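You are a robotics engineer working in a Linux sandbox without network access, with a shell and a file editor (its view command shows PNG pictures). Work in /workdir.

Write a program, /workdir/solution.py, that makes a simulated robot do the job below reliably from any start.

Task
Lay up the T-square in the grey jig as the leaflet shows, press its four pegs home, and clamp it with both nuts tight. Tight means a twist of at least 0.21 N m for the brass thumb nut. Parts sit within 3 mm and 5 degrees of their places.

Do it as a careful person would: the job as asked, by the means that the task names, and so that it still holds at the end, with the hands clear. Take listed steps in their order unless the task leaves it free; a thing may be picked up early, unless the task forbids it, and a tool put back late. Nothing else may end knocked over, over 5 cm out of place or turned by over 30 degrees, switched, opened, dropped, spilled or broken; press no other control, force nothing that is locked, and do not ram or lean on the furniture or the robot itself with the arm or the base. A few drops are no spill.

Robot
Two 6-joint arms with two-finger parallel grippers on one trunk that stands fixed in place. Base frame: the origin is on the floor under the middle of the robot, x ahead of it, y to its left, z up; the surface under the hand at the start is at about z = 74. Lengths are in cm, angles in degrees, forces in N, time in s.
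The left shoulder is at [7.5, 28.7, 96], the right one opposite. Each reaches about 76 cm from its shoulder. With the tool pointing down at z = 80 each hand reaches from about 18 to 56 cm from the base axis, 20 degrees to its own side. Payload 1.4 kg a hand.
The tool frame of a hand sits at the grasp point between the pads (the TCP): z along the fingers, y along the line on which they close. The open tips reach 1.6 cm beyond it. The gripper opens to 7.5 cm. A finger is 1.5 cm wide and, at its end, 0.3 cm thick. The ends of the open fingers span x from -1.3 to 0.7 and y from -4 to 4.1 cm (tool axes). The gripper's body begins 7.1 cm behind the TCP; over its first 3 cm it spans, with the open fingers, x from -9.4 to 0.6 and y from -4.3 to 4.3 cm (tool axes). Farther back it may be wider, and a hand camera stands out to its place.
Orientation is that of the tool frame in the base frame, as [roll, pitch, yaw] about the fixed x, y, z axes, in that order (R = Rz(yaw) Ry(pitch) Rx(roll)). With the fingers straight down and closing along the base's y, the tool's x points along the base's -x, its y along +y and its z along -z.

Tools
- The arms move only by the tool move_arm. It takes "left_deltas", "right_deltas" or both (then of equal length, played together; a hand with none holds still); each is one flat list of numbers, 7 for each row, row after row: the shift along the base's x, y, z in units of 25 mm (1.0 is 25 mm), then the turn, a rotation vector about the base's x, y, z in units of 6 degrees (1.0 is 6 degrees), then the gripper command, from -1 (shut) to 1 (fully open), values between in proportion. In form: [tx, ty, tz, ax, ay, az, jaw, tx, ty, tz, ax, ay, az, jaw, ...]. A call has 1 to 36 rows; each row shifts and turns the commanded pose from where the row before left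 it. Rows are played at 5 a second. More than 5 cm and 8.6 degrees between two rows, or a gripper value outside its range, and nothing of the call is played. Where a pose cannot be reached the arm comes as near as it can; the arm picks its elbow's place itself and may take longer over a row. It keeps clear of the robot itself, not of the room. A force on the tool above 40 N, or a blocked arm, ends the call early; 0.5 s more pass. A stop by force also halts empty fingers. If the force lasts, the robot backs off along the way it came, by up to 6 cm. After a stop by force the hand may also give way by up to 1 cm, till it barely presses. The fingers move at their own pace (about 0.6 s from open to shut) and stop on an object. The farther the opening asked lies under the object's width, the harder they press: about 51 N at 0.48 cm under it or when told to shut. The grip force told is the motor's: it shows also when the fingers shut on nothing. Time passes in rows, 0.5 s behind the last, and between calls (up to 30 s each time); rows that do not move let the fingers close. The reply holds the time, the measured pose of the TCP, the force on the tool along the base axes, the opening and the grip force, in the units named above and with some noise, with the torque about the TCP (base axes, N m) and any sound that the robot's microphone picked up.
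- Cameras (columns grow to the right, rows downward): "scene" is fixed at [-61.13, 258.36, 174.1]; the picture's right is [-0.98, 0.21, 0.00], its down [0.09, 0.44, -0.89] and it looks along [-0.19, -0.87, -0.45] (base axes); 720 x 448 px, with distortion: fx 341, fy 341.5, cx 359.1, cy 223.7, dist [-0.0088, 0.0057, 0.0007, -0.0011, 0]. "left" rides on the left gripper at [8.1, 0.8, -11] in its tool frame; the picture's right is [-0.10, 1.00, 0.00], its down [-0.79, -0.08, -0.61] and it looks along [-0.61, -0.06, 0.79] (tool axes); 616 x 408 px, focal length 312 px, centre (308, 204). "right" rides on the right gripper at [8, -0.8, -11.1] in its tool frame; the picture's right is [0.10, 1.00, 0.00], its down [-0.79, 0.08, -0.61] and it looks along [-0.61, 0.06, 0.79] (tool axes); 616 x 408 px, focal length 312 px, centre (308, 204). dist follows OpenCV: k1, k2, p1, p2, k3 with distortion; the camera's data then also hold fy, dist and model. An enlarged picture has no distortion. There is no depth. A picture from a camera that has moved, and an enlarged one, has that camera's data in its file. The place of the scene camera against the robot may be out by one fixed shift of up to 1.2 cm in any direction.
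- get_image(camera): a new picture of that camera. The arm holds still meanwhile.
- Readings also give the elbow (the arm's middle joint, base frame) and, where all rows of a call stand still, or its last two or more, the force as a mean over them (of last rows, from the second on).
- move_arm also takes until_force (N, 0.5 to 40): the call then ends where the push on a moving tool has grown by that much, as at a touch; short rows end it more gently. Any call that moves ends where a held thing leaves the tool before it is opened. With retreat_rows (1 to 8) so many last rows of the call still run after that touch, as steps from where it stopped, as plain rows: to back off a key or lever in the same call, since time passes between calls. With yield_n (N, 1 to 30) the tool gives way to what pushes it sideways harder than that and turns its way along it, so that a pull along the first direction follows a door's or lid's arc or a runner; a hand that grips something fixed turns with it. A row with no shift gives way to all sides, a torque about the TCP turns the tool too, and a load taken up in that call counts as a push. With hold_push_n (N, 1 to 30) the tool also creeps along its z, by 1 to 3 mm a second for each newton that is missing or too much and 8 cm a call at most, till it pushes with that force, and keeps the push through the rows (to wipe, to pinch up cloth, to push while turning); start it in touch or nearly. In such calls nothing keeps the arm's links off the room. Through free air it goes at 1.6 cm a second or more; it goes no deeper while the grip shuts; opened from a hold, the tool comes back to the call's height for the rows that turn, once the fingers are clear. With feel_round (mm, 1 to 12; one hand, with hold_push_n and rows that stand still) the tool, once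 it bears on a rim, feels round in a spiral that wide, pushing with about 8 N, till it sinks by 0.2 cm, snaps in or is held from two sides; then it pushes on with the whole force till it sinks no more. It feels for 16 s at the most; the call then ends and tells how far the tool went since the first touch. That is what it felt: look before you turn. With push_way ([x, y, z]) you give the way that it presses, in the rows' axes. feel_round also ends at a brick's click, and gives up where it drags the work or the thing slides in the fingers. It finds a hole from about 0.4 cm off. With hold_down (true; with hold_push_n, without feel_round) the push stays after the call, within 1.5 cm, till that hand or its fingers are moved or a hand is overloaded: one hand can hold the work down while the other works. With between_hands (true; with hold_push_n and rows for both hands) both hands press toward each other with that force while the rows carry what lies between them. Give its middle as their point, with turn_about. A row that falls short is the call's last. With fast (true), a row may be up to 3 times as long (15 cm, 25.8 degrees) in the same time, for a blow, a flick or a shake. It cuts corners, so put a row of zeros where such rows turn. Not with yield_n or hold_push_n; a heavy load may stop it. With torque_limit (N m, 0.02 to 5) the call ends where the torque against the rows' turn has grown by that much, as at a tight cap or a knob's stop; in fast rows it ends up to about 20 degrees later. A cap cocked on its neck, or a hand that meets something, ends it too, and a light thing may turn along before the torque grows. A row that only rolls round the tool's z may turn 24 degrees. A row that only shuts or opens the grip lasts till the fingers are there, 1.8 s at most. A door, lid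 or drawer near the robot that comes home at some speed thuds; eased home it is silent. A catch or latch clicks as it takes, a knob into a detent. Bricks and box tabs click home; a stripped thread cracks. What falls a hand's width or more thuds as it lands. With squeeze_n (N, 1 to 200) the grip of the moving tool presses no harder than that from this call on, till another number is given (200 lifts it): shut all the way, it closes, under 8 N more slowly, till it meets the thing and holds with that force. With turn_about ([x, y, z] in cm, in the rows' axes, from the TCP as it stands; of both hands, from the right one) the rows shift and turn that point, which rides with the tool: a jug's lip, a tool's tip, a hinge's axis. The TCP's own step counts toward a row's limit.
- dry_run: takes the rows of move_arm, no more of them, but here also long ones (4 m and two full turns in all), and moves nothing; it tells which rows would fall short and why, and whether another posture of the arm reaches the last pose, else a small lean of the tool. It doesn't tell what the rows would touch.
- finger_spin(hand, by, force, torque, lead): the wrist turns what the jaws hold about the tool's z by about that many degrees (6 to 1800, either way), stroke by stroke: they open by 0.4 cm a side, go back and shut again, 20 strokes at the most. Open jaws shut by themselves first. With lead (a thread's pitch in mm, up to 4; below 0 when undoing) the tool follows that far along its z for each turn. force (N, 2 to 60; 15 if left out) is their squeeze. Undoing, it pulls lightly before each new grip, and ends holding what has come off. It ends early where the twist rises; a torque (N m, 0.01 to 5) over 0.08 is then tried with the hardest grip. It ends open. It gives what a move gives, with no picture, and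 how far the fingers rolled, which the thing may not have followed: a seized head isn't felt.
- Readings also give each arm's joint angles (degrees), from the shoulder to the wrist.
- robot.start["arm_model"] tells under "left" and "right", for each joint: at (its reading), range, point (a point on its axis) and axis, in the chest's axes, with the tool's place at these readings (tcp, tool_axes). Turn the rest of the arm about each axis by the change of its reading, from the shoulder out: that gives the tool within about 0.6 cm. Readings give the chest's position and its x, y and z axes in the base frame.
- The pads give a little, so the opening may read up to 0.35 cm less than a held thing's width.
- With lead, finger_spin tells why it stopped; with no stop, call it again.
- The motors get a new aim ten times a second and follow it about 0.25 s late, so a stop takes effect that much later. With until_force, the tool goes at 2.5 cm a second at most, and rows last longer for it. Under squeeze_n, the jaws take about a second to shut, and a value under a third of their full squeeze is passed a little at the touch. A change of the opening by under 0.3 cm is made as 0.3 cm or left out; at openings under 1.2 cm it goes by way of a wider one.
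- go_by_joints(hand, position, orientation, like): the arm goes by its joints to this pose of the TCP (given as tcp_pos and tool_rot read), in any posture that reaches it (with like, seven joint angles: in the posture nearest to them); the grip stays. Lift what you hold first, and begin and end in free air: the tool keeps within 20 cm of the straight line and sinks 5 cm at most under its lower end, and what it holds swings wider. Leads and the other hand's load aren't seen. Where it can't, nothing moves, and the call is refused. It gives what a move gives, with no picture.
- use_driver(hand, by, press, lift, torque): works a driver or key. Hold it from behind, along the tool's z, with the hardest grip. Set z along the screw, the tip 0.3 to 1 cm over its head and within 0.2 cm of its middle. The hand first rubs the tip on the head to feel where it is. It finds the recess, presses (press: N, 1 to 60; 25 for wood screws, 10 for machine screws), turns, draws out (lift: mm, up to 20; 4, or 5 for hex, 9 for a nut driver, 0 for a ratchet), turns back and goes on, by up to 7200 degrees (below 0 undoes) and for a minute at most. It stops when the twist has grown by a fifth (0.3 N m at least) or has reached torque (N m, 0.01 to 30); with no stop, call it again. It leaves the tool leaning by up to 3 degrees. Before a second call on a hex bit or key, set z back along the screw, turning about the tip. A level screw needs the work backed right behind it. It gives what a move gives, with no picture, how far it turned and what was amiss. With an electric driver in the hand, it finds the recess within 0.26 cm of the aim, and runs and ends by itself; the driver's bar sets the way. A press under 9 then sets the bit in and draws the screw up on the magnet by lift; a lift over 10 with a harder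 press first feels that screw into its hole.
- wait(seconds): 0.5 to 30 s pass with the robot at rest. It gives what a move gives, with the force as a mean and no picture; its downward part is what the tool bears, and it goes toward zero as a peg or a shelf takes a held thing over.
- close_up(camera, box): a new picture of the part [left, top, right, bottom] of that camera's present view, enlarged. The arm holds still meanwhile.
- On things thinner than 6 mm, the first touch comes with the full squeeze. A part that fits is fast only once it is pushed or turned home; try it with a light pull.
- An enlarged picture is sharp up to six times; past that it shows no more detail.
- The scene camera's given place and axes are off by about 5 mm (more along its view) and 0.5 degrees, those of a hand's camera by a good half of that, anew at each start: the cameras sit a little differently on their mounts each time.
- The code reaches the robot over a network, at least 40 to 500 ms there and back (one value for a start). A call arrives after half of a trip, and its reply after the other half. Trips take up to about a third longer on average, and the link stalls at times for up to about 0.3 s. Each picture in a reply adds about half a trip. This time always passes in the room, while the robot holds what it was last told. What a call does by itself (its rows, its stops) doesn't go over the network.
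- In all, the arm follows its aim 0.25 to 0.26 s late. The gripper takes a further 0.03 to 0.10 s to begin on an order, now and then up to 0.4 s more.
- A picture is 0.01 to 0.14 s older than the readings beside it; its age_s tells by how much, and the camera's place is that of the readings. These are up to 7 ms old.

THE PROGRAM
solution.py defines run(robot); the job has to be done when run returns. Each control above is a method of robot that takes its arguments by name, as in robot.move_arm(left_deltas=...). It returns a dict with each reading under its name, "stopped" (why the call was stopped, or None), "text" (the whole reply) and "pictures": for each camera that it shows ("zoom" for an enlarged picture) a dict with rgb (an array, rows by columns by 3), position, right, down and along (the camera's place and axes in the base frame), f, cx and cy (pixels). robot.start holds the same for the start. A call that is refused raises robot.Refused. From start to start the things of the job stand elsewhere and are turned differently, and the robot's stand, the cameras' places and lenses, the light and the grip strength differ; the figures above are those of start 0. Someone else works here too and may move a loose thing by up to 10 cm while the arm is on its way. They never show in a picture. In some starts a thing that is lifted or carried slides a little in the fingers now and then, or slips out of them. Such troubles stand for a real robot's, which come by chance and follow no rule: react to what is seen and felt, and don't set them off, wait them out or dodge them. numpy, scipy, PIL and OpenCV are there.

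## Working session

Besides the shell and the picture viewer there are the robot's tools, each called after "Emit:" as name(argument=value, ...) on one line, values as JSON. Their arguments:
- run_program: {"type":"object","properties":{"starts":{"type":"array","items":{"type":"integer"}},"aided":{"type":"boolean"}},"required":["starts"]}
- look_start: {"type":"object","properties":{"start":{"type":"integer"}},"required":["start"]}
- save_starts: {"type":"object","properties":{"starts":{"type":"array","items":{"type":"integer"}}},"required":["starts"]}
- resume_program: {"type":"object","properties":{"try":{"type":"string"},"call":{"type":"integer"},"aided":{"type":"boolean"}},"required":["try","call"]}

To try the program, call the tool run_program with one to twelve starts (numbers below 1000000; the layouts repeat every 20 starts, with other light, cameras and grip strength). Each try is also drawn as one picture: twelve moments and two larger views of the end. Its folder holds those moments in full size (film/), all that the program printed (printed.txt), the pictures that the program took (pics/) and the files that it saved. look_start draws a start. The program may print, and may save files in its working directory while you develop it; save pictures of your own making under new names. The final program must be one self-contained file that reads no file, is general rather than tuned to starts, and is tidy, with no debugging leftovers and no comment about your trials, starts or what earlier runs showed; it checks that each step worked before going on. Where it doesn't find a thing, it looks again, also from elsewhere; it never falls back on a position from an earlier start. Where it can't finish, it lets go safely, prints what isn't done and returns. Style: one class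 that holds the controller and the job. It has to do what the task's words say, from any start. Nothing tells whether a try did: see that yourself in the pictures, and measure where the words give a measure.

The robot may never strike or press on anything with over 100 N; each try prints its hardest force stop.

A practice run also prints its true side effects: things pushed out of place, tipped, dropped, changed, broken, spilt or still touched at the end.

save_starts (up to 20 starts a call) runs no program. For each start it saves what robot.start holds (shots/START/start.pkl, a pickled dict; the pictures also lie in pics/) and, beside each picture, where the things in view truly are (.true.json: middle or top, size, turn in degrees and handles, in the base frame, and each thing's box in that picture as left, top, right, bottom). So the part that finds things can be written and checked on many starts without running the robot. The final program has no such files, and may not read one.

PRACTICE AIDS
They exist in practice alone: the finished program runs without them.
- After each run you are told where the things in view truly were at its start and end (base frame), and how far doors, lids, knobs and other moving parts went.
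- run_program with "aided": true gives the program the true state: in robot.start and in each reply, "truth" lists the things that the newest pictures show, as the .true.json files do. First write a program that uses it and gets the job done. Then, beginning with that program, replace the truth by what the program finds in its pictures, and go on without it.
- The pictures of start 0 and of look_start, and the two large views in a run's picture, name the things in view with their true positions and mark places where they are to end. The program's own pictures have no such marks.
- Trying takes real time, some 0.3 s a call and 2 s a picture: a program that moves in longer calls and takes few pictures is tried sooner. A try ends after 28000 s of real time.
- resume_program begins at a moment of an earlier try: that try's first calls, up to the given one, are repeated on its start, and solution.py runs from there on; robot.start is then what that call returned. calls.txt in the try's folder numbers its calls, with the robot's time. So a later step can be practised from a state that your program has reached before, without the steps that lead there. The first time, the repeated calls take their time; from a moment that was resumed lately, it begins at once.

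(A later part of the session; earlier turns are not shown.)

```bash
cd /workdir && cat src/h_job.py
```

```text
    # ------------------------------------------------------------ laying up

    def every(self, kind):
        return [part for part in self.parts if part.kind == kind]

    def next_part(self, kind, seat):
        """The part of this kind that is in a hand, or else the loose one nearest to the seat."""
        loose = [part for part in self.every(kind) if part.seat is None]
        return min(loose, key=lambda part: norm((part.pose - self.jig.pose @ seat)[:3, 3])
                   * all(hand.held is not part for hand in self.hands))

    def fetch(self, part, seat, watched=False):
        """Gets a part into a hand, while the other hand stands back or watches the seat.

        Returns the hand, and the seat turned to suit its grip.
        """
        hand = next((hand for hand in self.hands if hand.held is part), None)
        if hand and part.lost:
            try:
                self.see_held(hand, self.look(hand))
            except RuntimeError:
                self.put_back(hand)
        if hand is None or hand.held is None:
            if part.lost:
                self.seek(part)
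            merit, hand, grip, part.pose = self.choose_grip(part, seat)
            if merit < 0.1:
                raise RuntimeError(f"no hand can take the {part.kind} to its place")
        if watched:
            self.watch(self.other(hand), seat[:3, 3] + 2 * Z)
        else:
            self.park(self.other(hand))
        if hand.held is None:
            self.pick(hand, part, grip)
        return hand, inv(self.jig.pose) @ self.best_turn(hand, part, self.jig.pose @ seat, inv(hand.grip), 0.8)[1]

    def off_seat(self, part, seat, marks):
        """How far the part's marks lie beside their places, and how far above them, at the most."""
        misses = apply(inv(self.jig.pose) @ part.pose, marks) - apply(seat, marks)
        return norm(misses[:, :2], axis=1).max(), misses[:, 2].max()

    def insert(self, hand, seat, mouth, marks):
        """Lines the held part up over guides that begin at the height of mouth, and lowers it to a seat."""
        part, depth = hand.held, mouth - 0.07 - seat[2, 3]
        way = self.line_up(hand, shift(z=depth) @ seat, marks, 0.055)
        goal = shift(z=-depth) @ self.tool(hand, hand.angles + way * np.eye(6)[SHOULDER])
        self.dip(hand, way, np.clip(depth, 0.4, 0.8))
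        if depth > 1:
            self.see_work(hand, marks)
            if self.off_seat(part, seat, marks)[1] > depth - 0.15:
                raise RuntimeError(f"the {part.kind} stands on the edge of its place")
            goal = self.jig.pose @ seat @ inv(hand.grip)
        self.press(hand, goal, -3 * Z, 0.25)
        self.see_work(hand, marks)
        if self.off_seat(part, seat, marks)[1] > 0.18:
            raise RuntimeError(f"the {part.kind} does not lie flat in its place")

    def see_laid(self, shot, part, seat, reach):
        """Measures where a part lies in the jig, near a seat and at its height. Returns that pose."""
        known, part.seat, part.pose = part.seat, None, self.jig.pose @ seat
        try:
            self.see_jig(shot)
            part.pose = self.jig.pose @ seat
            self.see_loose(shot, part, reach, 0.02)
        finally:
            part.seat = known
        found = inv(self.jig.pose) @ part.pose
        return flat(*found[:2, 3], seat[2, 3], yaw_of(found))

    def count_in(self, part, seat):
        """From now on the part belongs to the jig and moves with it."""
        part.seat, part.pose = seat, self.jig.pose @ seat

    def lay(self, kind, seat, mouth, marks, slack=0.25):
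        """Lays a part at a seat in the jig, and sees that it lies there after letting go."""
        part, marks = self.next_part(kind, seat), np.outer(marks, X)
        hand, seat = self.fetch(part, seat)
        self.insert(hand, seat, mouth, marks)
        self.release(hand)
        for shot in self.second_looks(hand, part.pose[:3, 3], *[apply(part.pose, mark + AROUND) for mark in marks]):
            with contextlib.suppress(RuntimeError):
                found = self.see_laid(shot, part, seat, slack + 0.3)
                if self.off_seat(part, seat, marks)[0] < slack:
                    return self.count_in(part, seat if kind == "nut" else found)
        raise RuntimeError(f"the {kind} is not in its place")

    def draw_jig(self):
        """Draws the jig nearer, since its far stud lies beyond the reach of both hands."""
        head = self.jig.home @ shift(y=HEAD)
        self.slide_jig(shift(-np.clip(head[0, 3] - 46, 0, 7)) @ head @ turn(Z, -6) @ shift(y=-HEAD))

    def rake(self, stem):
        """Swings the stem's tail toward the robot: first off its batten, then over the board."""
        hand = self.nearest_hand(apply(stem.pose, TAIL * X))
        near = np.sign(apply(inv(stem.pose), hand.arm.points[0])[1])
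        hand.jaw = -1.0
        self.park(self.other(hand))

        def swung(degrees):
            return stem.pose @ shift(8.4) @ turn(Z, -near * degrees) @ shift(-8.4)

        def hook(pull):
            return self.steepest(hand, apply(stem.pose, (-6.5, near * (pull - 3.5), -0.25)), near * (25 - 3 * pull))

        swings, grip = np.arange(-10, 36), tipped((-13, 0, 0.05), 0, 34)
        eases = np.array([self.ease(hand, stem, swung(swing), grip, 5.6) for swing in swings])
        swing = swings[eases > eases.max() - 0.3].mean()
        if swing > 17:
            self.route(hand, shift(z=3) @ hook(0))
            self.see_loose(self.look(hand), stem, 1.2)
            self.travel(hand, hook(0), step=0.8)
            self.travel(hand, hook(1), hook(2.5), hook(5.3), step=0.4)
            self.travel(hand, shift(0.5, 0, 0.5) @ self.tool(hand), shift(z=4) @ self.tool(hand), step=1)
            stem.pose = swung(15) @ shift(8.4) @ turn(Y, -2.3) @ shift(-8.4)
        else:
            first, last = (self.steepest(hand, apply(swung(degrees), (-12, 0, 0.5)), near * (10 + swing / 2 - degrees))
                           for degrees in (0, 1.15 * swing))
            self.route(hand, shift(z=2) @ first)
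            self.press(hand, first, -7 * Z)
            self.travel(hand, last, step=0.4, force=1.5 * unit((last - first)[:3, 3]) - 7 * Z)
            self.relax(hand)
            self.travel(hand, shift(z=3) @ self.tool(hand), step=1)
            stem.pose = swung(swing)
        stem.lost = True
        self.seek(stem)

    def lay_stem(self):
        """Lays the stem in the jig a little short of its stop, holding it by its tail."""
        stem, seat = self.every("stem")[0], shift(y=-2) @ STEM_SEAT
        if not any(hand.held for hand in self.hands):
            if stem.lost:
                self.seek(stem)
            for enough in (0.6, 0.6, 0.5, 0.35, 0.2):
                if self.choose_grip(stem, seat)[0] > enough:
                    break
                self.rake(stem)
        self.lay("stem", seat, FENCE, (-11, -2), slack=0.6)

    def see_stem(self, hand, seat):
        """Measures the stem, which is expected at a seat, against the jig."""
        stem, head = self.every("stem")[0], apply(self.jig.pose, (0, HEAD, 4))
        self.count_in(stem, seat)
        self.route(hand, self.steepest(hand, head, -20 * hand.aside, shift(2, 0, -6)))
        shot = self.look(hand, apply(self.jig.pose, grid((-8, 8), (HEAD - 3, HEAD + 3), [4])))
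        self.count_in(stem, self.see_laid(shot, stem, seat, 2.2))

    def push_stem_home(self):
        """Pushes the stem by its tail end against the stop at the head."""
        stem, hand = self.every("stem")[0], self.nearest_hand(apply(self.jig.pose, TAIL * Y))
        for beyond in (1.7, 2.1, 2.5):
            tail, short = stem.seat[1, 3] - 14, STEM_SEAT[1, 3] - stem.seat[1, 3]
            self.shove(hand, self.jig.pose @ tipped((0, tail - 2, 2.7), 90, 33), (short + beyond) * self.jig.pose[:3, 1])
            self.see_stem(hand, shift(y=short) @ stem.seat)
            if stem.seat[1, 3] > STEM_SEAT[1, 3] - 0.1:
                return
        raise RuntimeError("the stem does not lie against its stop")

    def lay_filler(self, side):
        """Pushes the stem's head out of the bay on this side (1: the far one), and lays a filler there."""
        stem, hand = self.every("stem")[0], self.nearest_hand(apply(self.jig.pose, TAIL * Y))
        for attempt in range(4):
            inside, edge = side * apply(stem.seat, 12 * X)[0], apply(stem.seat, (8, -1.9 * side, 0))[0]
            if inside < (-0.15 if side > 0 else 0.1) or any(one.held for one in self.hands):
                return self.lay("filler", shift(4.75 if side > 0 else -4.81, HEAD, 3.55), FENCE, (-2.85, 2.85))
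            start, way = (edge + 1.3, inside + 1.0) if side > 0 else (edge - 2.0, inside + 1.7)
            self.shove(hand, self.jig.pose @ tipped((start, 7, 2.8), 0, 30), -side * (way + 0.3 * attempt) * self.jig.pose[:3, 0])
            self.see_stem(hand, STEM_SEAT)
        raise RuntimeError("the stem lies in the filler's way")

    def peg_seat(self, bore):
        """The seat of a peg, under the hole in the red cheek that is nearest to this place along the head."""
        holes = apply(self.every("red cheek")[0].seat, np.outer(BORES, X))
        return shift(*holes[np.abs(holes[:, 0] - bore).argmin(), :2], PEG_HOME)

    def drive(self, hand):
        """Presses the held peg down ever harder, until it is heard to snap home, and lets go."""
        for force in range(7, 32, 4):
            if "snap" not in self.heard:
                self.play((hand, [hand.angles + self.effort(hand, hand.angles, -force * Z)]), hold=3)
        self.release(hand)

    def set_peg(self, bore):
        """Sets a peg into its hole, with the other hand watching from the side, and presses it down."""
        marks, peg = np.zeros((1, 3)), self.next_part("peg", self.peg_seat(bore))
        hand, seat = self.fetch(peg, shift(z=0.3) @ self.peg_seat(bore), watched=True)
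        seat, self.heard = shift(z=-0.3) @ seat, ""
        self.dip(hand, self.line_up(hand, shift(z=STACK - 0.05 - PEG_HOME) @ seat, marks, 0.04, self.other(hand)), 0.8)
        self.see_jig(self.look(hand, box_of(peg, 2)))
        if self.off_seat(peg, seat, marks)[1] > 1.6:
            raise RuntimeError("the peg stands on the edge of its hole")
        self.press(hand, self.jig.pose @ shift(z=0.6) @ seat @ inv(hand.grip), -3 * Z, 0.25)
        self.off_seat(peg, seat, marks)
        self.drive(hand)
        self.count_in(peg, seat)

    def see_proud(self, hand, part):
        """How far a peg or a nut stands above its seat."""
        for shot in self.second_looks(hand, part.pose[:3, 3], box_of(part, 2)):
            with contextlib.suppress(RuntimeError):
                self.see_jig(shot)
                return self.see_height(shot, part)
        raise RuntimeError(f"the {part.kind} is not at its place")

    def check_peg(self, bore):
        """Sees that a peg is home, and grips and presses it again while it is not."""
        peg = min(self.every("peg"), key=lambda peg: norm((peg.pose - self.jig.pose @ self.peg_seat(bore))[:3, 3]))
        hand = min(self.hands, key=lambda hand: norm((self.tool(hand) - peg.pose)[:3, 3]))
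        for _ in range(3):
            proud = self.see_proud(hand, peg)
            if proud < (0.25 if "snap" in self.heard else 0.12):
                return
            _, hand, grip, where = self.choose_grip(placed(peg, shift(z=proud) @ peg.pose), shift(z=0.3) @ peg.seat)
            self.park(self.other(hand))
            hand.jaw, self.heard, hold = 2.6 / 3.75 - 1, "", inv(self.jig.pose) @ where @ grip
            self.route(hand, shift(z=2.5) @ self.jig.pose @ hold)
            self.see_jig(self.look(hand, box_of(peg, 2)))
            self.travel(hand, self.jig.pose @ hold, step=0.8)
            self.grasp(hand, peg, self.jig.pose @ hold)
            self.drive(hand)
        raise RuntimeError("the peg does not go home")

    # ------------------------------------------------------------ clamping

    def nut_on(self, side):
        return max(self.every("nut"), key=lambda nut: side * nut.seat[0, 3])

    def choose_stroke(self, nut):
        """The hand, its first pose in the nut's frame, and the degrees of the longest easy stroke."""
        choices = []
        for hand in self.hands:
            headings = bearing(hand.arm, nut.pose[:3, 3]) - yaw_of(nut.pose) + span(90, 7.5)
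            for tilt in range(14, 44, 4):
                grip = tipped((tilt / 60 - 0.8, 0, 0.75), 0, tilt)
                easy = [heading for heading in headings if self.ease(hand, nut, nut.pose @ turn(Z, heading), grip, 4.9) > 0.7]
                sweep = (len(easy) - 1) // 4 * 30
                if sweep > 0:
                    choices.append((sweep + 5 * hand.aside - 0.1 * tilt, hand, turn(Z, np.mean(easy) + sweep / 2) @ grip, sweep))
        if not choices:
            raise RuntimeError("no hand can turn the nut")
        return max(choices, key=lambda choice: choice[0])[1:]

    def see_nut(self, hand, nut):
        """Shifts the jig to where a look at this nut puts it."""
        expected = nut.pose
        try:
            self.see_loose(self.look(hand, box_of(nut, 1)), nut, 0.8)
        finally:
            self.jig.lost = nut.lost
        self.put_jig(shift(*(nut.pose - expected)[:3, 3]) @ self.jig.pose)

    def swing(self, hand, nut, first, angles, **options):
        """Takes the tool round a nut, through these clockwise angles from its first pose."""
        path = [hand.angles]
        for angle in angles:
            path.append(self.solve(hand, nut.pose @ turn(Z, -angle) @ first, path[-1])[0])
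        return self.play((hand, self.lead(hand, np.array(path[1:]))), **options)

    def work_nut(self, nut, squeeze, stroke):
        """Grips a nut again and again for a stroke, until stroke(hand, first pose, degrees) says enough."""
        hand, first, sweep = self.choose_stroke(nut)
        self.park(self.other(hand))
        hand.jaw = 4.9 / 3.75 - 1
        self.route(hand, shift(z=2.5) @ nut.pose @ first)
        self.see_nut(hand, nut)
        self.travel(hand, nut.pose @ first, step=0.8)
        for count in itertools.count(1):
            if nut.turned > 1.6 * FREE_RUN:
                raise RuntimeError("the nut does not come down on the bar")
            want = self.solve(hand, nut.pose @ first, hand.angles)[0]
            self.settle(hand, want, self.leverage(hand, want, [nut.pose[:3, 3]], (0.6, 0.6, 1), 2), 0.24)
            self.set_jaw(0, hand, squeeze=squeeze)
            if not 2.5 < hand.width < 3.1:
                raise RuntimeError("the nut is not between the fingers")
            before = self.tool(hand)
            try:
                enough = stroke(hand, first, sweep)
            finally:
                made = -wrap(yaw_of(self.tool(hand) @ inv(before)) + 90) + 90
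                nut.turned += made
                nut.seat[2, 3] = max(NUT_START - nut.turned / 360 * PITCH, NUT_HOME - 0.05)
                self.put_jig(self.jig.pose)
            self.anchor(hand, hand.angles)
            self.set_jaw(4.9, hand)
            if enough:
                break
            self.swing(hand, nut, first, np.linspace(made, 0, int(abs(made) / 15) + 3)[1:], fast=True)
            if count % 6 == 0:
                self.see_nut(hand, nut)
        self.travel(hand, shift(z=2.5) @ self.tool(hand), step=1)
        return hand

    def run_down(self, side, degrees=np.inf):
        """Spins a nut down in a light grip, until it has made so many degrees in all or is snug."""
        nut = self.nut_on(side)

        def stroke(hand, first, sweep):
            left = degrees - nut.turned
            sweep = np.clip(left, 15, sweep)
            if nut.turned + sweep < FREE_RUN - 150:
                return self.swing(hand, nut, first, np.arange(15, sweep + 1, 15), fast=True)
            return self.swing(hand, nut, first, np.arange(7.5, sweep + 1, 7.5), torque_limit=0.13) or left < sweep + 15

        self.work_nut(nut, 10, stroke)

    def tighten(self, side):
        """Turns a nut on in a hard grip, by small steps, until the wrist reads the full twist."""
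        nut = self.nut_on(side)

        def stroke(hand, first, sweep):
            angle, step = wrap(yaw_of(nut.pose @ first @ inv(self.tool(hand)))), 1.0
            while angle < sweep and hand.torque[2] < TIGHT:
                angle, before = angle + step, self.tool(hand)
                self.swing(hand, nut, first, [angle])
                step = min(step + 1, 3) if yaw_of(before @ inv(self.tool(hand))) > 0.7 * step else 1.0
            return hand.torque[2] >= TIGHT

        hand = self.work_nut(nut, 200, stroke)
        if nut.seat[2, 3] + self.see_proud(hand, nut) > NUT_HOME + 0.3:
            raise RuntimeError("the nut is not down on the bar")

    def return_jig(self):
        if norm(gap(self.jig.home, self.jig.pose)[:2]) > 1.2:
            self.slide_jig(self.jig.home)

    # ------------------------------------------------------------ the job as a whole

    def steps(self):
        """Each step in words, its method and that method's arguments, in the leaflet's order."""
        return [("find the jig and the parts", self.find_things),
                ("draw the jig within reach", self.draw_jig),
                ("lay the dark cheek", self.lay, "dark cheek", shift(0, HEAD, BED), FENCE, (-7.2, 7.2)),
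                ("lay the stem", self.lay_stem),
                ("push the stem to its stop", self.push_stem_home),
                ("lay the far filler", self.lay_filler, 1),
                ("lay the near filler", self.lay_filler, -1),
                ("lay the red cheek", self.lay, "red cheek", shift(0, HEAD, 4.05), FENCE, (-7.2, 7.2)),
                *[step for number, bore in enumerate(BORES[::-1], 1) for step in (
                    (f"set peg {number} in", self.set_peg, bore), (f"press peg {number} home", self.check_peg, bore))],
                ("lay the bar", self.lay, "bar", shift(0, HEAD, STACK), STUD_TOP, (-STUD, STUD)),
                ("set the far nut on", self.lay, "nut", shift(STUD, HEAD, NUT_START), STUD_TOP, [0]),
                ("set the near nut on", self.lay, "nut", shift(-STUD, HEAD, NUT_START), STUD_TOP, [0]),
                ("run the far nut down", self.run_down, 1, FREE_RUN),
                ("run the near nut down snug", self.run_down, -1),
                ("make the far nut snug", self.run_down, 1),
                ("tighten the far nut", self.tighten, 1),
                ("tighten the near nut", self.tighten, -1)]

    def regroup(self):
        """After a mishap: lets go of all but a carried part, lifts the hands and finds the jig again."""
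        for hand in self.hands:
            self.anchor(hand, hand.angles)
            if hand.held and hand.width < hand.held.size[1] - 0.5:
                hand.held.lost, hand.held = True, None
            if not hand.held and hand.jaw == -1 and hand.width > 0.3:
                self.set_jaw(hand.width + 1.2, hand)
            if self.tool(hand)[2, 3] < self.floor + 11:
                self.travel(hand, shift(z=3.5) @ self.tool(hand), step=1)
        if self.jig.lost:
            self.seek_jig()

    def attempt(self, name, step, *arguments):
        """Does a step, and after a mishap tries it again. Returns whether it is done."""
        for count in range(TRIES):
            try:
                if count:
                    self.regroup()
                step(*arguments)
                return True
            except (RuntimeError, ValueError, self.robot.Refused) as mishap:
                print(f"While trying to {name}: {mishap}.")
        return False

    def clear_hands(self):
        self.regroup()
        for hand in self.hands:
            if hand.held:
                self.put_back(hand)
        for hand in self.hands:
            self.park(hand)

    def run(self):
        for hand in self.hands:
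            self.find_mount(hand)
        undone = self.steps()
        while undone and self.attempt(*undone[0]):
            undone.pop(0)
        undone = [step[0] for step in undone]
        closing = [("put down what the hands hold", self.clear_hands)] * bool(undone)
        closing += [("slide the jig back", self.return_jig)] * (self.jig.home is not None)
        undone += [step[0] for step in closing + [("take the hands away", self.clear_hands)] if not self.attempt(*step)]
        print("Not done: " + "; ".join(undone) + "." if undone else "The T-square is laid up, pegged and clamped.")


def run(robot):
    TSquareJob(robot).run()
```

```bash
cd /workdir && cat src/g_move.py
```

```text
    # ------------------------------------------------------------ following things

    def scene(self):
        return [self.jig] * (self.jig.pose is not None) + self.parts + self.fixtures

    def put_jig(self, where):
        self.jig.pose = where
        for part in self.parts:
            if part.seat is not None:
                part.pose = where @ part.seat

    def track(self, shots, things, pivot, spread, shifts):
        """The move that takes things, as one body, to where the shots show them, or None.

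        The first shot is searched through these shifts, which are given in the pivot's frame.
        """
        shot, view, grippers = shots[0], shots[0].views[0], [self.gripper(hand) for hand in self.hands]
        others = self.scene() + grippers
        points, along = map(np.vstack, zip(*[outline(thing, shot.camera[:3, 3], others) for thing in things]))
        seen = in_frame(view, pixels(view, apply(inv(shot.camera), points)))
        if seen.sum() < 10:
            return None
        shifts = shifts @ pivot[:3, :3].T
        field = edge_field(view, cover(shot, view, [shot.gripper]), 1.5)
        merit = scan(shot, view, field, *thin(points[seen], along[seen], 250), shifts)
        merit = merit * (1 - 0.15 * (norm(shifts, axis=1) / (norm(shifts, axis=1).max() + 1e-9)) ** 2)
        lands = pixels(view, apply(inv(shot.camera), points[seen].mean(0) + shifts))
        coarse = [Record(camera=one.camera, views=one.views[:1]) for one in shots]
        best, best_met = None, 0.5
        for rank in range(4):
            peak = merit.argmax()
            merit[norm(lands - lands[peak], axis=1) < 4] = -1
            for rounds in ((3, 2.5, 2, 2), (7, 6, 5, 4, 4, 3, 3, 2, 2))[:2 - (rank > 1)]:
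                move = align(coarse, things, others, pivot, spread, rounds, shift(*shifts[peak]))[0]
                move, met, _ = align(shots, things, others, pivot, spread, (2, 1.5, 1.5, 1, 1), move)
                if met > best_met:
                    best, best_met = move, met + 0.02
            if best_met > 0.76:
                break
        return best

    def jig_move(self, shot):
        """The move that takes the jig, with what lies in it, to where the shot shows it."""
        things = [self.jig] + [part for part in self.parts if part.seat is not None]
        move = self.track([shot], things, self.jig.pose @ shift(0, HEAD / 2, BED), (0.7, 0.7, 0.4, 0.6, 0.6, 2),
                          grid(span(1.2, 0.1), span(1.2, 0.1), [0]))
        self.jig.lost = move is None
        if self.jig.lost:
            raise RuntimeError("the jig is not where it was")
        return move

    def see_jig(self, shot):
        self.put_jig(self.jig_move(shot) @ self.jig.pose)

    def side_view(self, hand, part):
        """A shot of a part from the watching hand, its camera corrected by the jig in the picture."""
        shot = self.look(hand, box_of(part, 2.5))
        shot.camera = inv(self.jig_move(shot)) @ shot.camera
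        return shot

    def see_loose(self, shot, part, reach, rise=0.25):
        """Finds a part within reach of where it is expected, and by about rise above or below."""
        spread = 0.7, 0.7, rise, 2 * rise, 2 * rise, 3
        move = self.track([shot], [part], part.pose, spread, grid(span(reach, 0.1), span(reach, 0.1), [0]))
        part.lost = move is None
        if part.lost:
            raise RuntimeError(f"the {part.kind} is not where it was")
        part.pose = move @ part.pose

    def see_height(self, shot, part):
        """How far a peg or a nut in the jig stands above its seat."""
        move = self.track([shot], [part], part.pose, (0.03, 0.03, 1, 0.3, 0.3, 8), grid([0], [0], span(1.3, 0.03)))
        if move is None:
            raise RuntimeError(f"the {part.kind} is not at its place")
        return (move @ part.pose - part.pose)[2, 3]

    def see_held(self, hand, *shots):
        """Measures how the held part sits in the fingers, where it may have slid or tipped."""
        part, pivot = hand.held, self.tool(hand) @ shift(0.4, 0, 1.2)
        for reach, tip in [(0.7, 0)] + [(1.4, tip) for tip in (0, 6, -6, 12, -12, 20, -20)]:
            part.pose = pivot @ turn(Y, tip) @ inv(pivot) @ self.tool(hand) @ hand.grip
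            move = self.track(shots, [part], pivot, (0.3, 0.06, 0.3, 0.5, 2, 0.5), grid(span(reach, 0.07), [0], span(reach, 0.07)))
            part.lost = move is None
            if not part.lost:
                part.pose = move @ part.pose
                hand.grip = inv(self.tool(hand)) @ part.pose
                return
        part.pose = self.tool(hand) @ hand.grip
        raise RuntimeError(f"the {part.kind} is not as it was in the fingers")

    def see_work(self, hand, marks, watcher=None):
        """Measures the jig and the held part against each other, most finely round the part's marks."""
        shot = self.look(hand, *[apply(hand.held.pose, mark + AROUND) for mark in marks])
        self.see_jig(shot)
        self.see_held(hand, *[self.side_view(watcher, hand.held)] if watcher else [], shot)

    # ------------------------------------------------------------ moving things

    def clearance(self, tool, width, things, load=()):
        """How far a hand with this opening, and its load, keep from things and from the board."""
        movers = [Record(shape=gripper_shape(round(width, 1), True), pose=tool), *load]
        lowest = min(apply(mover.pose, corners)[:, 2].min() for mover in movers for corners, _ in mover.shape.solids)
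        return min([lowest - self.floor + 0.6] + [apart(mover, thing) for mover in movers for thing in things])

    def raised(self, hand, angles, height):
        """These joint angles with the tool lifted by about so much, by the shoulder alone."""
        return angles + np.eye(6)[SHOULDER] * np.degrees(height / forward(hand.arm, angles)[1][2, SHOULDER])

    def route(self, hand, goal):
        """Goes up, across and down to a tool pose, as low as the things on the way allow."""
        last, room = self.solve(hand, goal)
        if room < -6:
            raise RuntimeError(f"the {hand.side} hand cannot get to {goal[:3, 3].round(1)}")
        here, things = self.tool(hand), [thing for thing in self.scene() if thing is not hand.held]
        things += [self.gripper(other) for other in self.hands if other is not hand]
        width = max(hand.width, 3.75 * (hand.jaw + 1))
        for height in min(here[2, 3], goal[2, 3]) + np.arange(0, 20, 1.0):
            corners = [self.raised(hand, angles, max(height - end[2, 3], 0)) for angles, end in ((hand.angles, here), (last, goal))]
            count = max(norm((goal - here)[:3, 3]) / 2.5, np.abs(corners[1] - corners[0]).max() / 6)
            across = np.linspace(*corners, int(count) + 2)
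            tools = (self.tool(hand, angles) for angles in across)
            if all(self.clearance(tool, width, things, [placed(hand.held, tool @ hand.grip)] if hand.held else []) > 1.3
                   for tool in tools):
                break
        up, down = (np.linspace(a, b, int(np.ceil(np.abs(b - a).max() / 2)) + 1)[1:]
                    for a, b in ((hand.angles, corners[0]), (corners[1], last)))
        aims = self.lead(hand, np.vstack([up, across[1:], down]))
        for corner in (len(aims) - len(down), len(up)):
            aims[corner:corner] = aims[corner - 1:corner]
        self.play((hand, aims), hold=2)
        self.anchor(hand, hand.aim)

    def stand(self, hand, where):
        if norm((where - self.tool(hand))[:3, 3]) > 3:
            self.route(hand, where)

    def park(self, hand):
        self.stand(hand, pointing((36, 30 * hand.aside, 94), 0, 5))

    def watch(self, hand, place):
        """Puts a hand where its camera sees a place in the jig from its own side, out of the other's way."""
        hand.jaw = 1.0
        self.stand(hand, pointing(apply(self.jig.pose, place), -65 * hand.aside, 36) @ shift(5, 0, -24))

    def slide_jig(self, goal):
        """Slides the jig over the board, holding it by the fences at its head and at its tail."""
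        holds = tipped((-7.9, HEAD, 2.5), 0, 5), tipped((0, TAIL - 0.6, 2.5), 90, 14)
        for hand, hold in zip(self.hands, holds):
            hand.jaw = 1.0
            self.route(hand, shift(z=4) @ self.jig.pose @ hold)
            self.see_jig(self.look(hand))
            self.travel(hand, self.jig.pose @ hold, step=1)
        self.set_jaw(0, *self.hands)
        if any(abs(hand.width - 5.4) > 0.5 for hand in self.hands):
            raise RuntimeError("the jig's fences are not in the fingers")
        move = levelled(goal) @ inv(levelled(self.jig.pose))
        move[2, 3] = 0
        ends = [move @ self.tool(hand) for hand in self.hands]
        for pull in (3, 4, 5, 6):
            misses = [(end - self.tool(hand))[:3, 3] * (1, 1, 0) for hand, end in zip(self.hands, ends)]
            if norm(misses, axis=1).max() < 0.5:
                break
            plans = [(hand, self.lead(hand, self.trace(hand, [end], norm(miss) / 12 + 0.01), pull * miss / max(norm(miss), 0.5)))
                     for hand, end, miss in zip(self.hands, ends, misses)]
            self.play(*plans, hold=2)
        self.relax(*self.hands)
        self.set_jaw(7.5, *self.hands)
        self.put_jig(move @ self.jig.pose)
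        for hand in self.hands[::-1]:
            self.travel(hand, shift(z=6) @ self.tool(hand))
        self.see_jig(self.look(self.hands[0]))
        if norm(gap(goal, self.jig.pose)[:2]) > 1.2:
            raise RuntimeError("the jig did not slide all the way")

    def ease(self, hand, part, where, grip, opening):
        """How comfortable a grip is with the part at this pose: one at best, below zero if unfit."""
        tool = where @ grip
        if abs(wrap(yaw_of(tool @ turn(Y, 180)) - bearing(hand.arm, tool[:3, 3]))) > 112:
            return -9
        angles, room = self.solve(hand, tool)
        room = min(room / 15, (angles[ELBOW] - ELBOW_STRAIGHT) / 36, 1)
        if room < 0:
            return room
        return room * min(self.clearance(tool, opening, [thing for thing in self.scene() if thing.shape is not part.shape]) / 0.5, 1)

    def best_turn(self, hand, part, where, grip, gape):
        """The ease of a grip, and the part's pose, for the best of the turns at which it looks the same."""
        turns = [where @ turn(Z, yaw) for yaw in np.arange(0, 360, part.period)]
        return max(((self.ease(hand, part, one, grip, part.size[1] + gape), one) for one in turns), key=lambda one: one[0])

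    def choose_grip(self, part, seat):
        """The merit, hand, grip and turned pose of the part that serve best where it lies and at its seat."""
        low, spots = GRIPS[part.kind]
        choices = []
        for hand in self.hands:
            for spot, tilt in grid(spots, np.arange(2, 42, 4)):
                grip = tipped((spot, 0, low), 0, tilt)
                lying, where = self.best_turn(hand, part, part.pose, grip, 1.8)
                seated = self.best_turn(hand, part, self.jig.pose @ seat, grip, 0.8)[0] if lying > 0 else lying
                merit = 0.85 * min(lying, seated) + 0.15 * max(lying, seated) - 0.002 * tilt - 0.02 * spots.index(spot)
                choices.append((merit, hand, grip, where))
        return max(choices, key=lambda choice: choice[0])

    def steepest(self, hand, place, heading, offset=shift(-0.66, 0, -1.6)):
        """The steepest tool pose within reach that lies by offset from a place: at first its finger tips."""
        tools = [pointing(place, heading, tilt) @ offset for tilt in range(10, 56)]
        return next((tool for tool in tools if self.solve(hand, tool)[1] > 10), tools[-1])

    def views(self, hand, place, *details):
        """Shots of a place from above, from one side after another."""
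        self.park(self.other(hand))
        for aside in (0, -35, 35):
            self.route(hand, self.steepest(hand, place, bearing(hand.arm, place) + aside, shift(5, 0, -18)))
            yield self.look(hand, *details)

    def second_looks(self, hand, place, *details):
        """A shot from where the hand is, and then others from above."""
        yield self.look(hand, *details)
        yield from self.views(hand, place, *details)

    def nearest_hand(self, place):
        return min(self.hands, key=lambda hand: norm(hand.arm.points[0] - place))

    def seek(self, part):
        """Looks for a part round the place where it should be."""
        others, shots, middle = [thing for thing in self.scene() if thing is not part], [], part.pose[:3, 3]
        planes = [part.pose] + [flat(*middle[:2], self.floor + level) for level in (0, BATTEN)]
        area = np.outer((1, 1), (-1, 1)) * (12 + part.size[0] / 2)
        for shot in self.views(self.nearest_hand(middle), middle):
            shots.append(shot)
            merit, where = max((search(shots, others, part, plane, area, 1)[0] for plane in planes), key=lambda one: one[0])
            move, met, _ = align([shot], [placed(part, where)], others + [shot.gripper], where,
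                                 (1, 1, 0.2, 0.3, 0.3, 3), (6, 5, 4, 3, 3, 2, 2, 1.5, 1.5, 1))
            if merit > 0.55 and met > 0.6:
                part.pose, part.lost = move @ where, False
                return
        raise RuntimeError(f"the {part.kind} was not found")

    def seek_jig(self):
        middle = self.jig.pose[:3, 3]
        for shot in self.views(next((hand for hand in self.hands if hand.held), self.hands[0]), middle):
            found = self.spot_jig(shot)
            if found:
                self.put_jig(found[0])
                return self.see_jig(shot)
        raise RuntimeError("the jig was not found")

    def press(self, hand, goal, force, step=0.35):
        """Goes slowly to a tool pose, and there builds up a push."""
        path = self.trace(hand, [goal], step)
        aims = self.lead(hand, path)
        self.play((hand, aims + [aims[-1] + self.effort(hand, path[-1], force * share) for share in np.linspace(0, 1, 5)]))

    def grasp(self, hand, part, goal):
        """Brings the open fingers from close by to a tool pose, and shuts them on a part."""
        want = self.solve(hand, goal, hand.angles)[0]
        self.settle(hand, want, self.leverage(hand, want, apply(goal, [(0, 0, 1.6)]), (0.6, 0.6, 1), 2), 0.08)
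        askew = untwist(inv(self.tool(hand)) @ goal)
        self.set_jaw(0, hand)
        part.lost = not -0.5 < hand.width - part.size[1] < 0.3
        if part.lost:
            raise RuntimeError(f"the {part.kind} is not between the fingers")
        return askew

    def pick(self, hand, part, grip):
        """Takes a part up, with the tool at this pose in the part's frame."""
        hand.jaw = (part.size[1] + 1.8) / 3.75 - 1
        self.route(hand, shift(z=3.5) @ part.pose @ grip)
        self.see_loose(self.look(hand, box_of(part, 1.5)), part, 1.2)
        self.travel(hand, shift(z=0.2) @ part.pose @ grip, step=0.8)
        self.see_loose(self.look(hand, apply(self.tool(hand), grid((-3, 3), (-3, 3), [1.6]))), part, 0.4)
        askew = self.grasp(hand, part, part.pose @ grip)
        hand.held, hand.grip, part.home = part, twist(askew * (1, 0, 1, 0, 1, 0)) @ inv(grip), part.pose
        self.travel(hand, shift(z=2.5) @ self.tool(hand), step=0.6)
        self.see_held(hand, self.look(hand))

    def line_up(self, hand, entry, marks, within, watcher=None):
        """Hovers where the shoulder alone, going down, takes the held part to a pose in the jig.

        marks are the points of the part that have to meet their guides. Returns the shoulder's way.
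        """
        for attempt in range(6):
            want = self.solve(hand, self.jig.pose @ entry @ inv(hand.grip))[0]
            rates = self.leverage(hand, want, apply(self.jig.pose @ entry, marks))
            arc = rates[:, SHOULDER]
            way = arc @ rates @ (want - hand.angles) / (arc @ arc)
            rates = rates - 0.88 * np.outer(arc, arc @ rates) / (arc @ arc)
            want = self.raised(hand, want, 1.0)
            miss = norm(rates @ (want - hand.angles))
            if attempt == 5 or attempt > 1 and miss < within + 0.015 * attempt:
                return way
            if attempt == 0:
                self.route(hand, shift(z=0.9) @ self.tool(hand, want))
            else:
                self.settle(hand, want, rates, within)
            self.see_work(hand, marks, watcher)

    def dip(self, hand, way, depth):
        """Turns the shoulder alone by way, and on till the tool should be lower by depth."""
        goal = self.raised(hand, hand.angles + way * np.eye(6)[SHOULDER], -depth)
        self.play((hand, self.lead(hand, np.linspace(hand.angles, goal, 9)[1:])), hold=2)

    def release(self, hand):
        self.relax(hand)
        hand.held = None
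        self.set_jaw(hand.width + 0.9, hand)
        self.travel(hand, shift(z=3) @ self.tool(hand), step=1)

    def put_back(self, hand):
        """Lays the held part down where it was taken from."""
        part, goal = hand.held, hand.held.home @ inv(hand.grip)
        self.route(hand, shift(z=2.5) @ goal)
        self.press(hand, goal, -2 * Z)
        self.release(hand)
        part.pose = part.home

    def shove(self, hand, start, way):
        """Sets the shut finger tips down at a tool pose and pushes them along a level way and back."""
        hand.jaw = -1.0
        self.route(hand, shift(z=3) @ start)
        self.travel(hand, start, step=0.8)
        self.travel(hand, shift(*way) @ start, step=0.3)
        self.travel(hand, shift(*-0.8 * unit(way)) @ self.tool(hand), step=0.4)
        self.travel(hand, shift(z=4) @ self.tool(hand), step=1)
```

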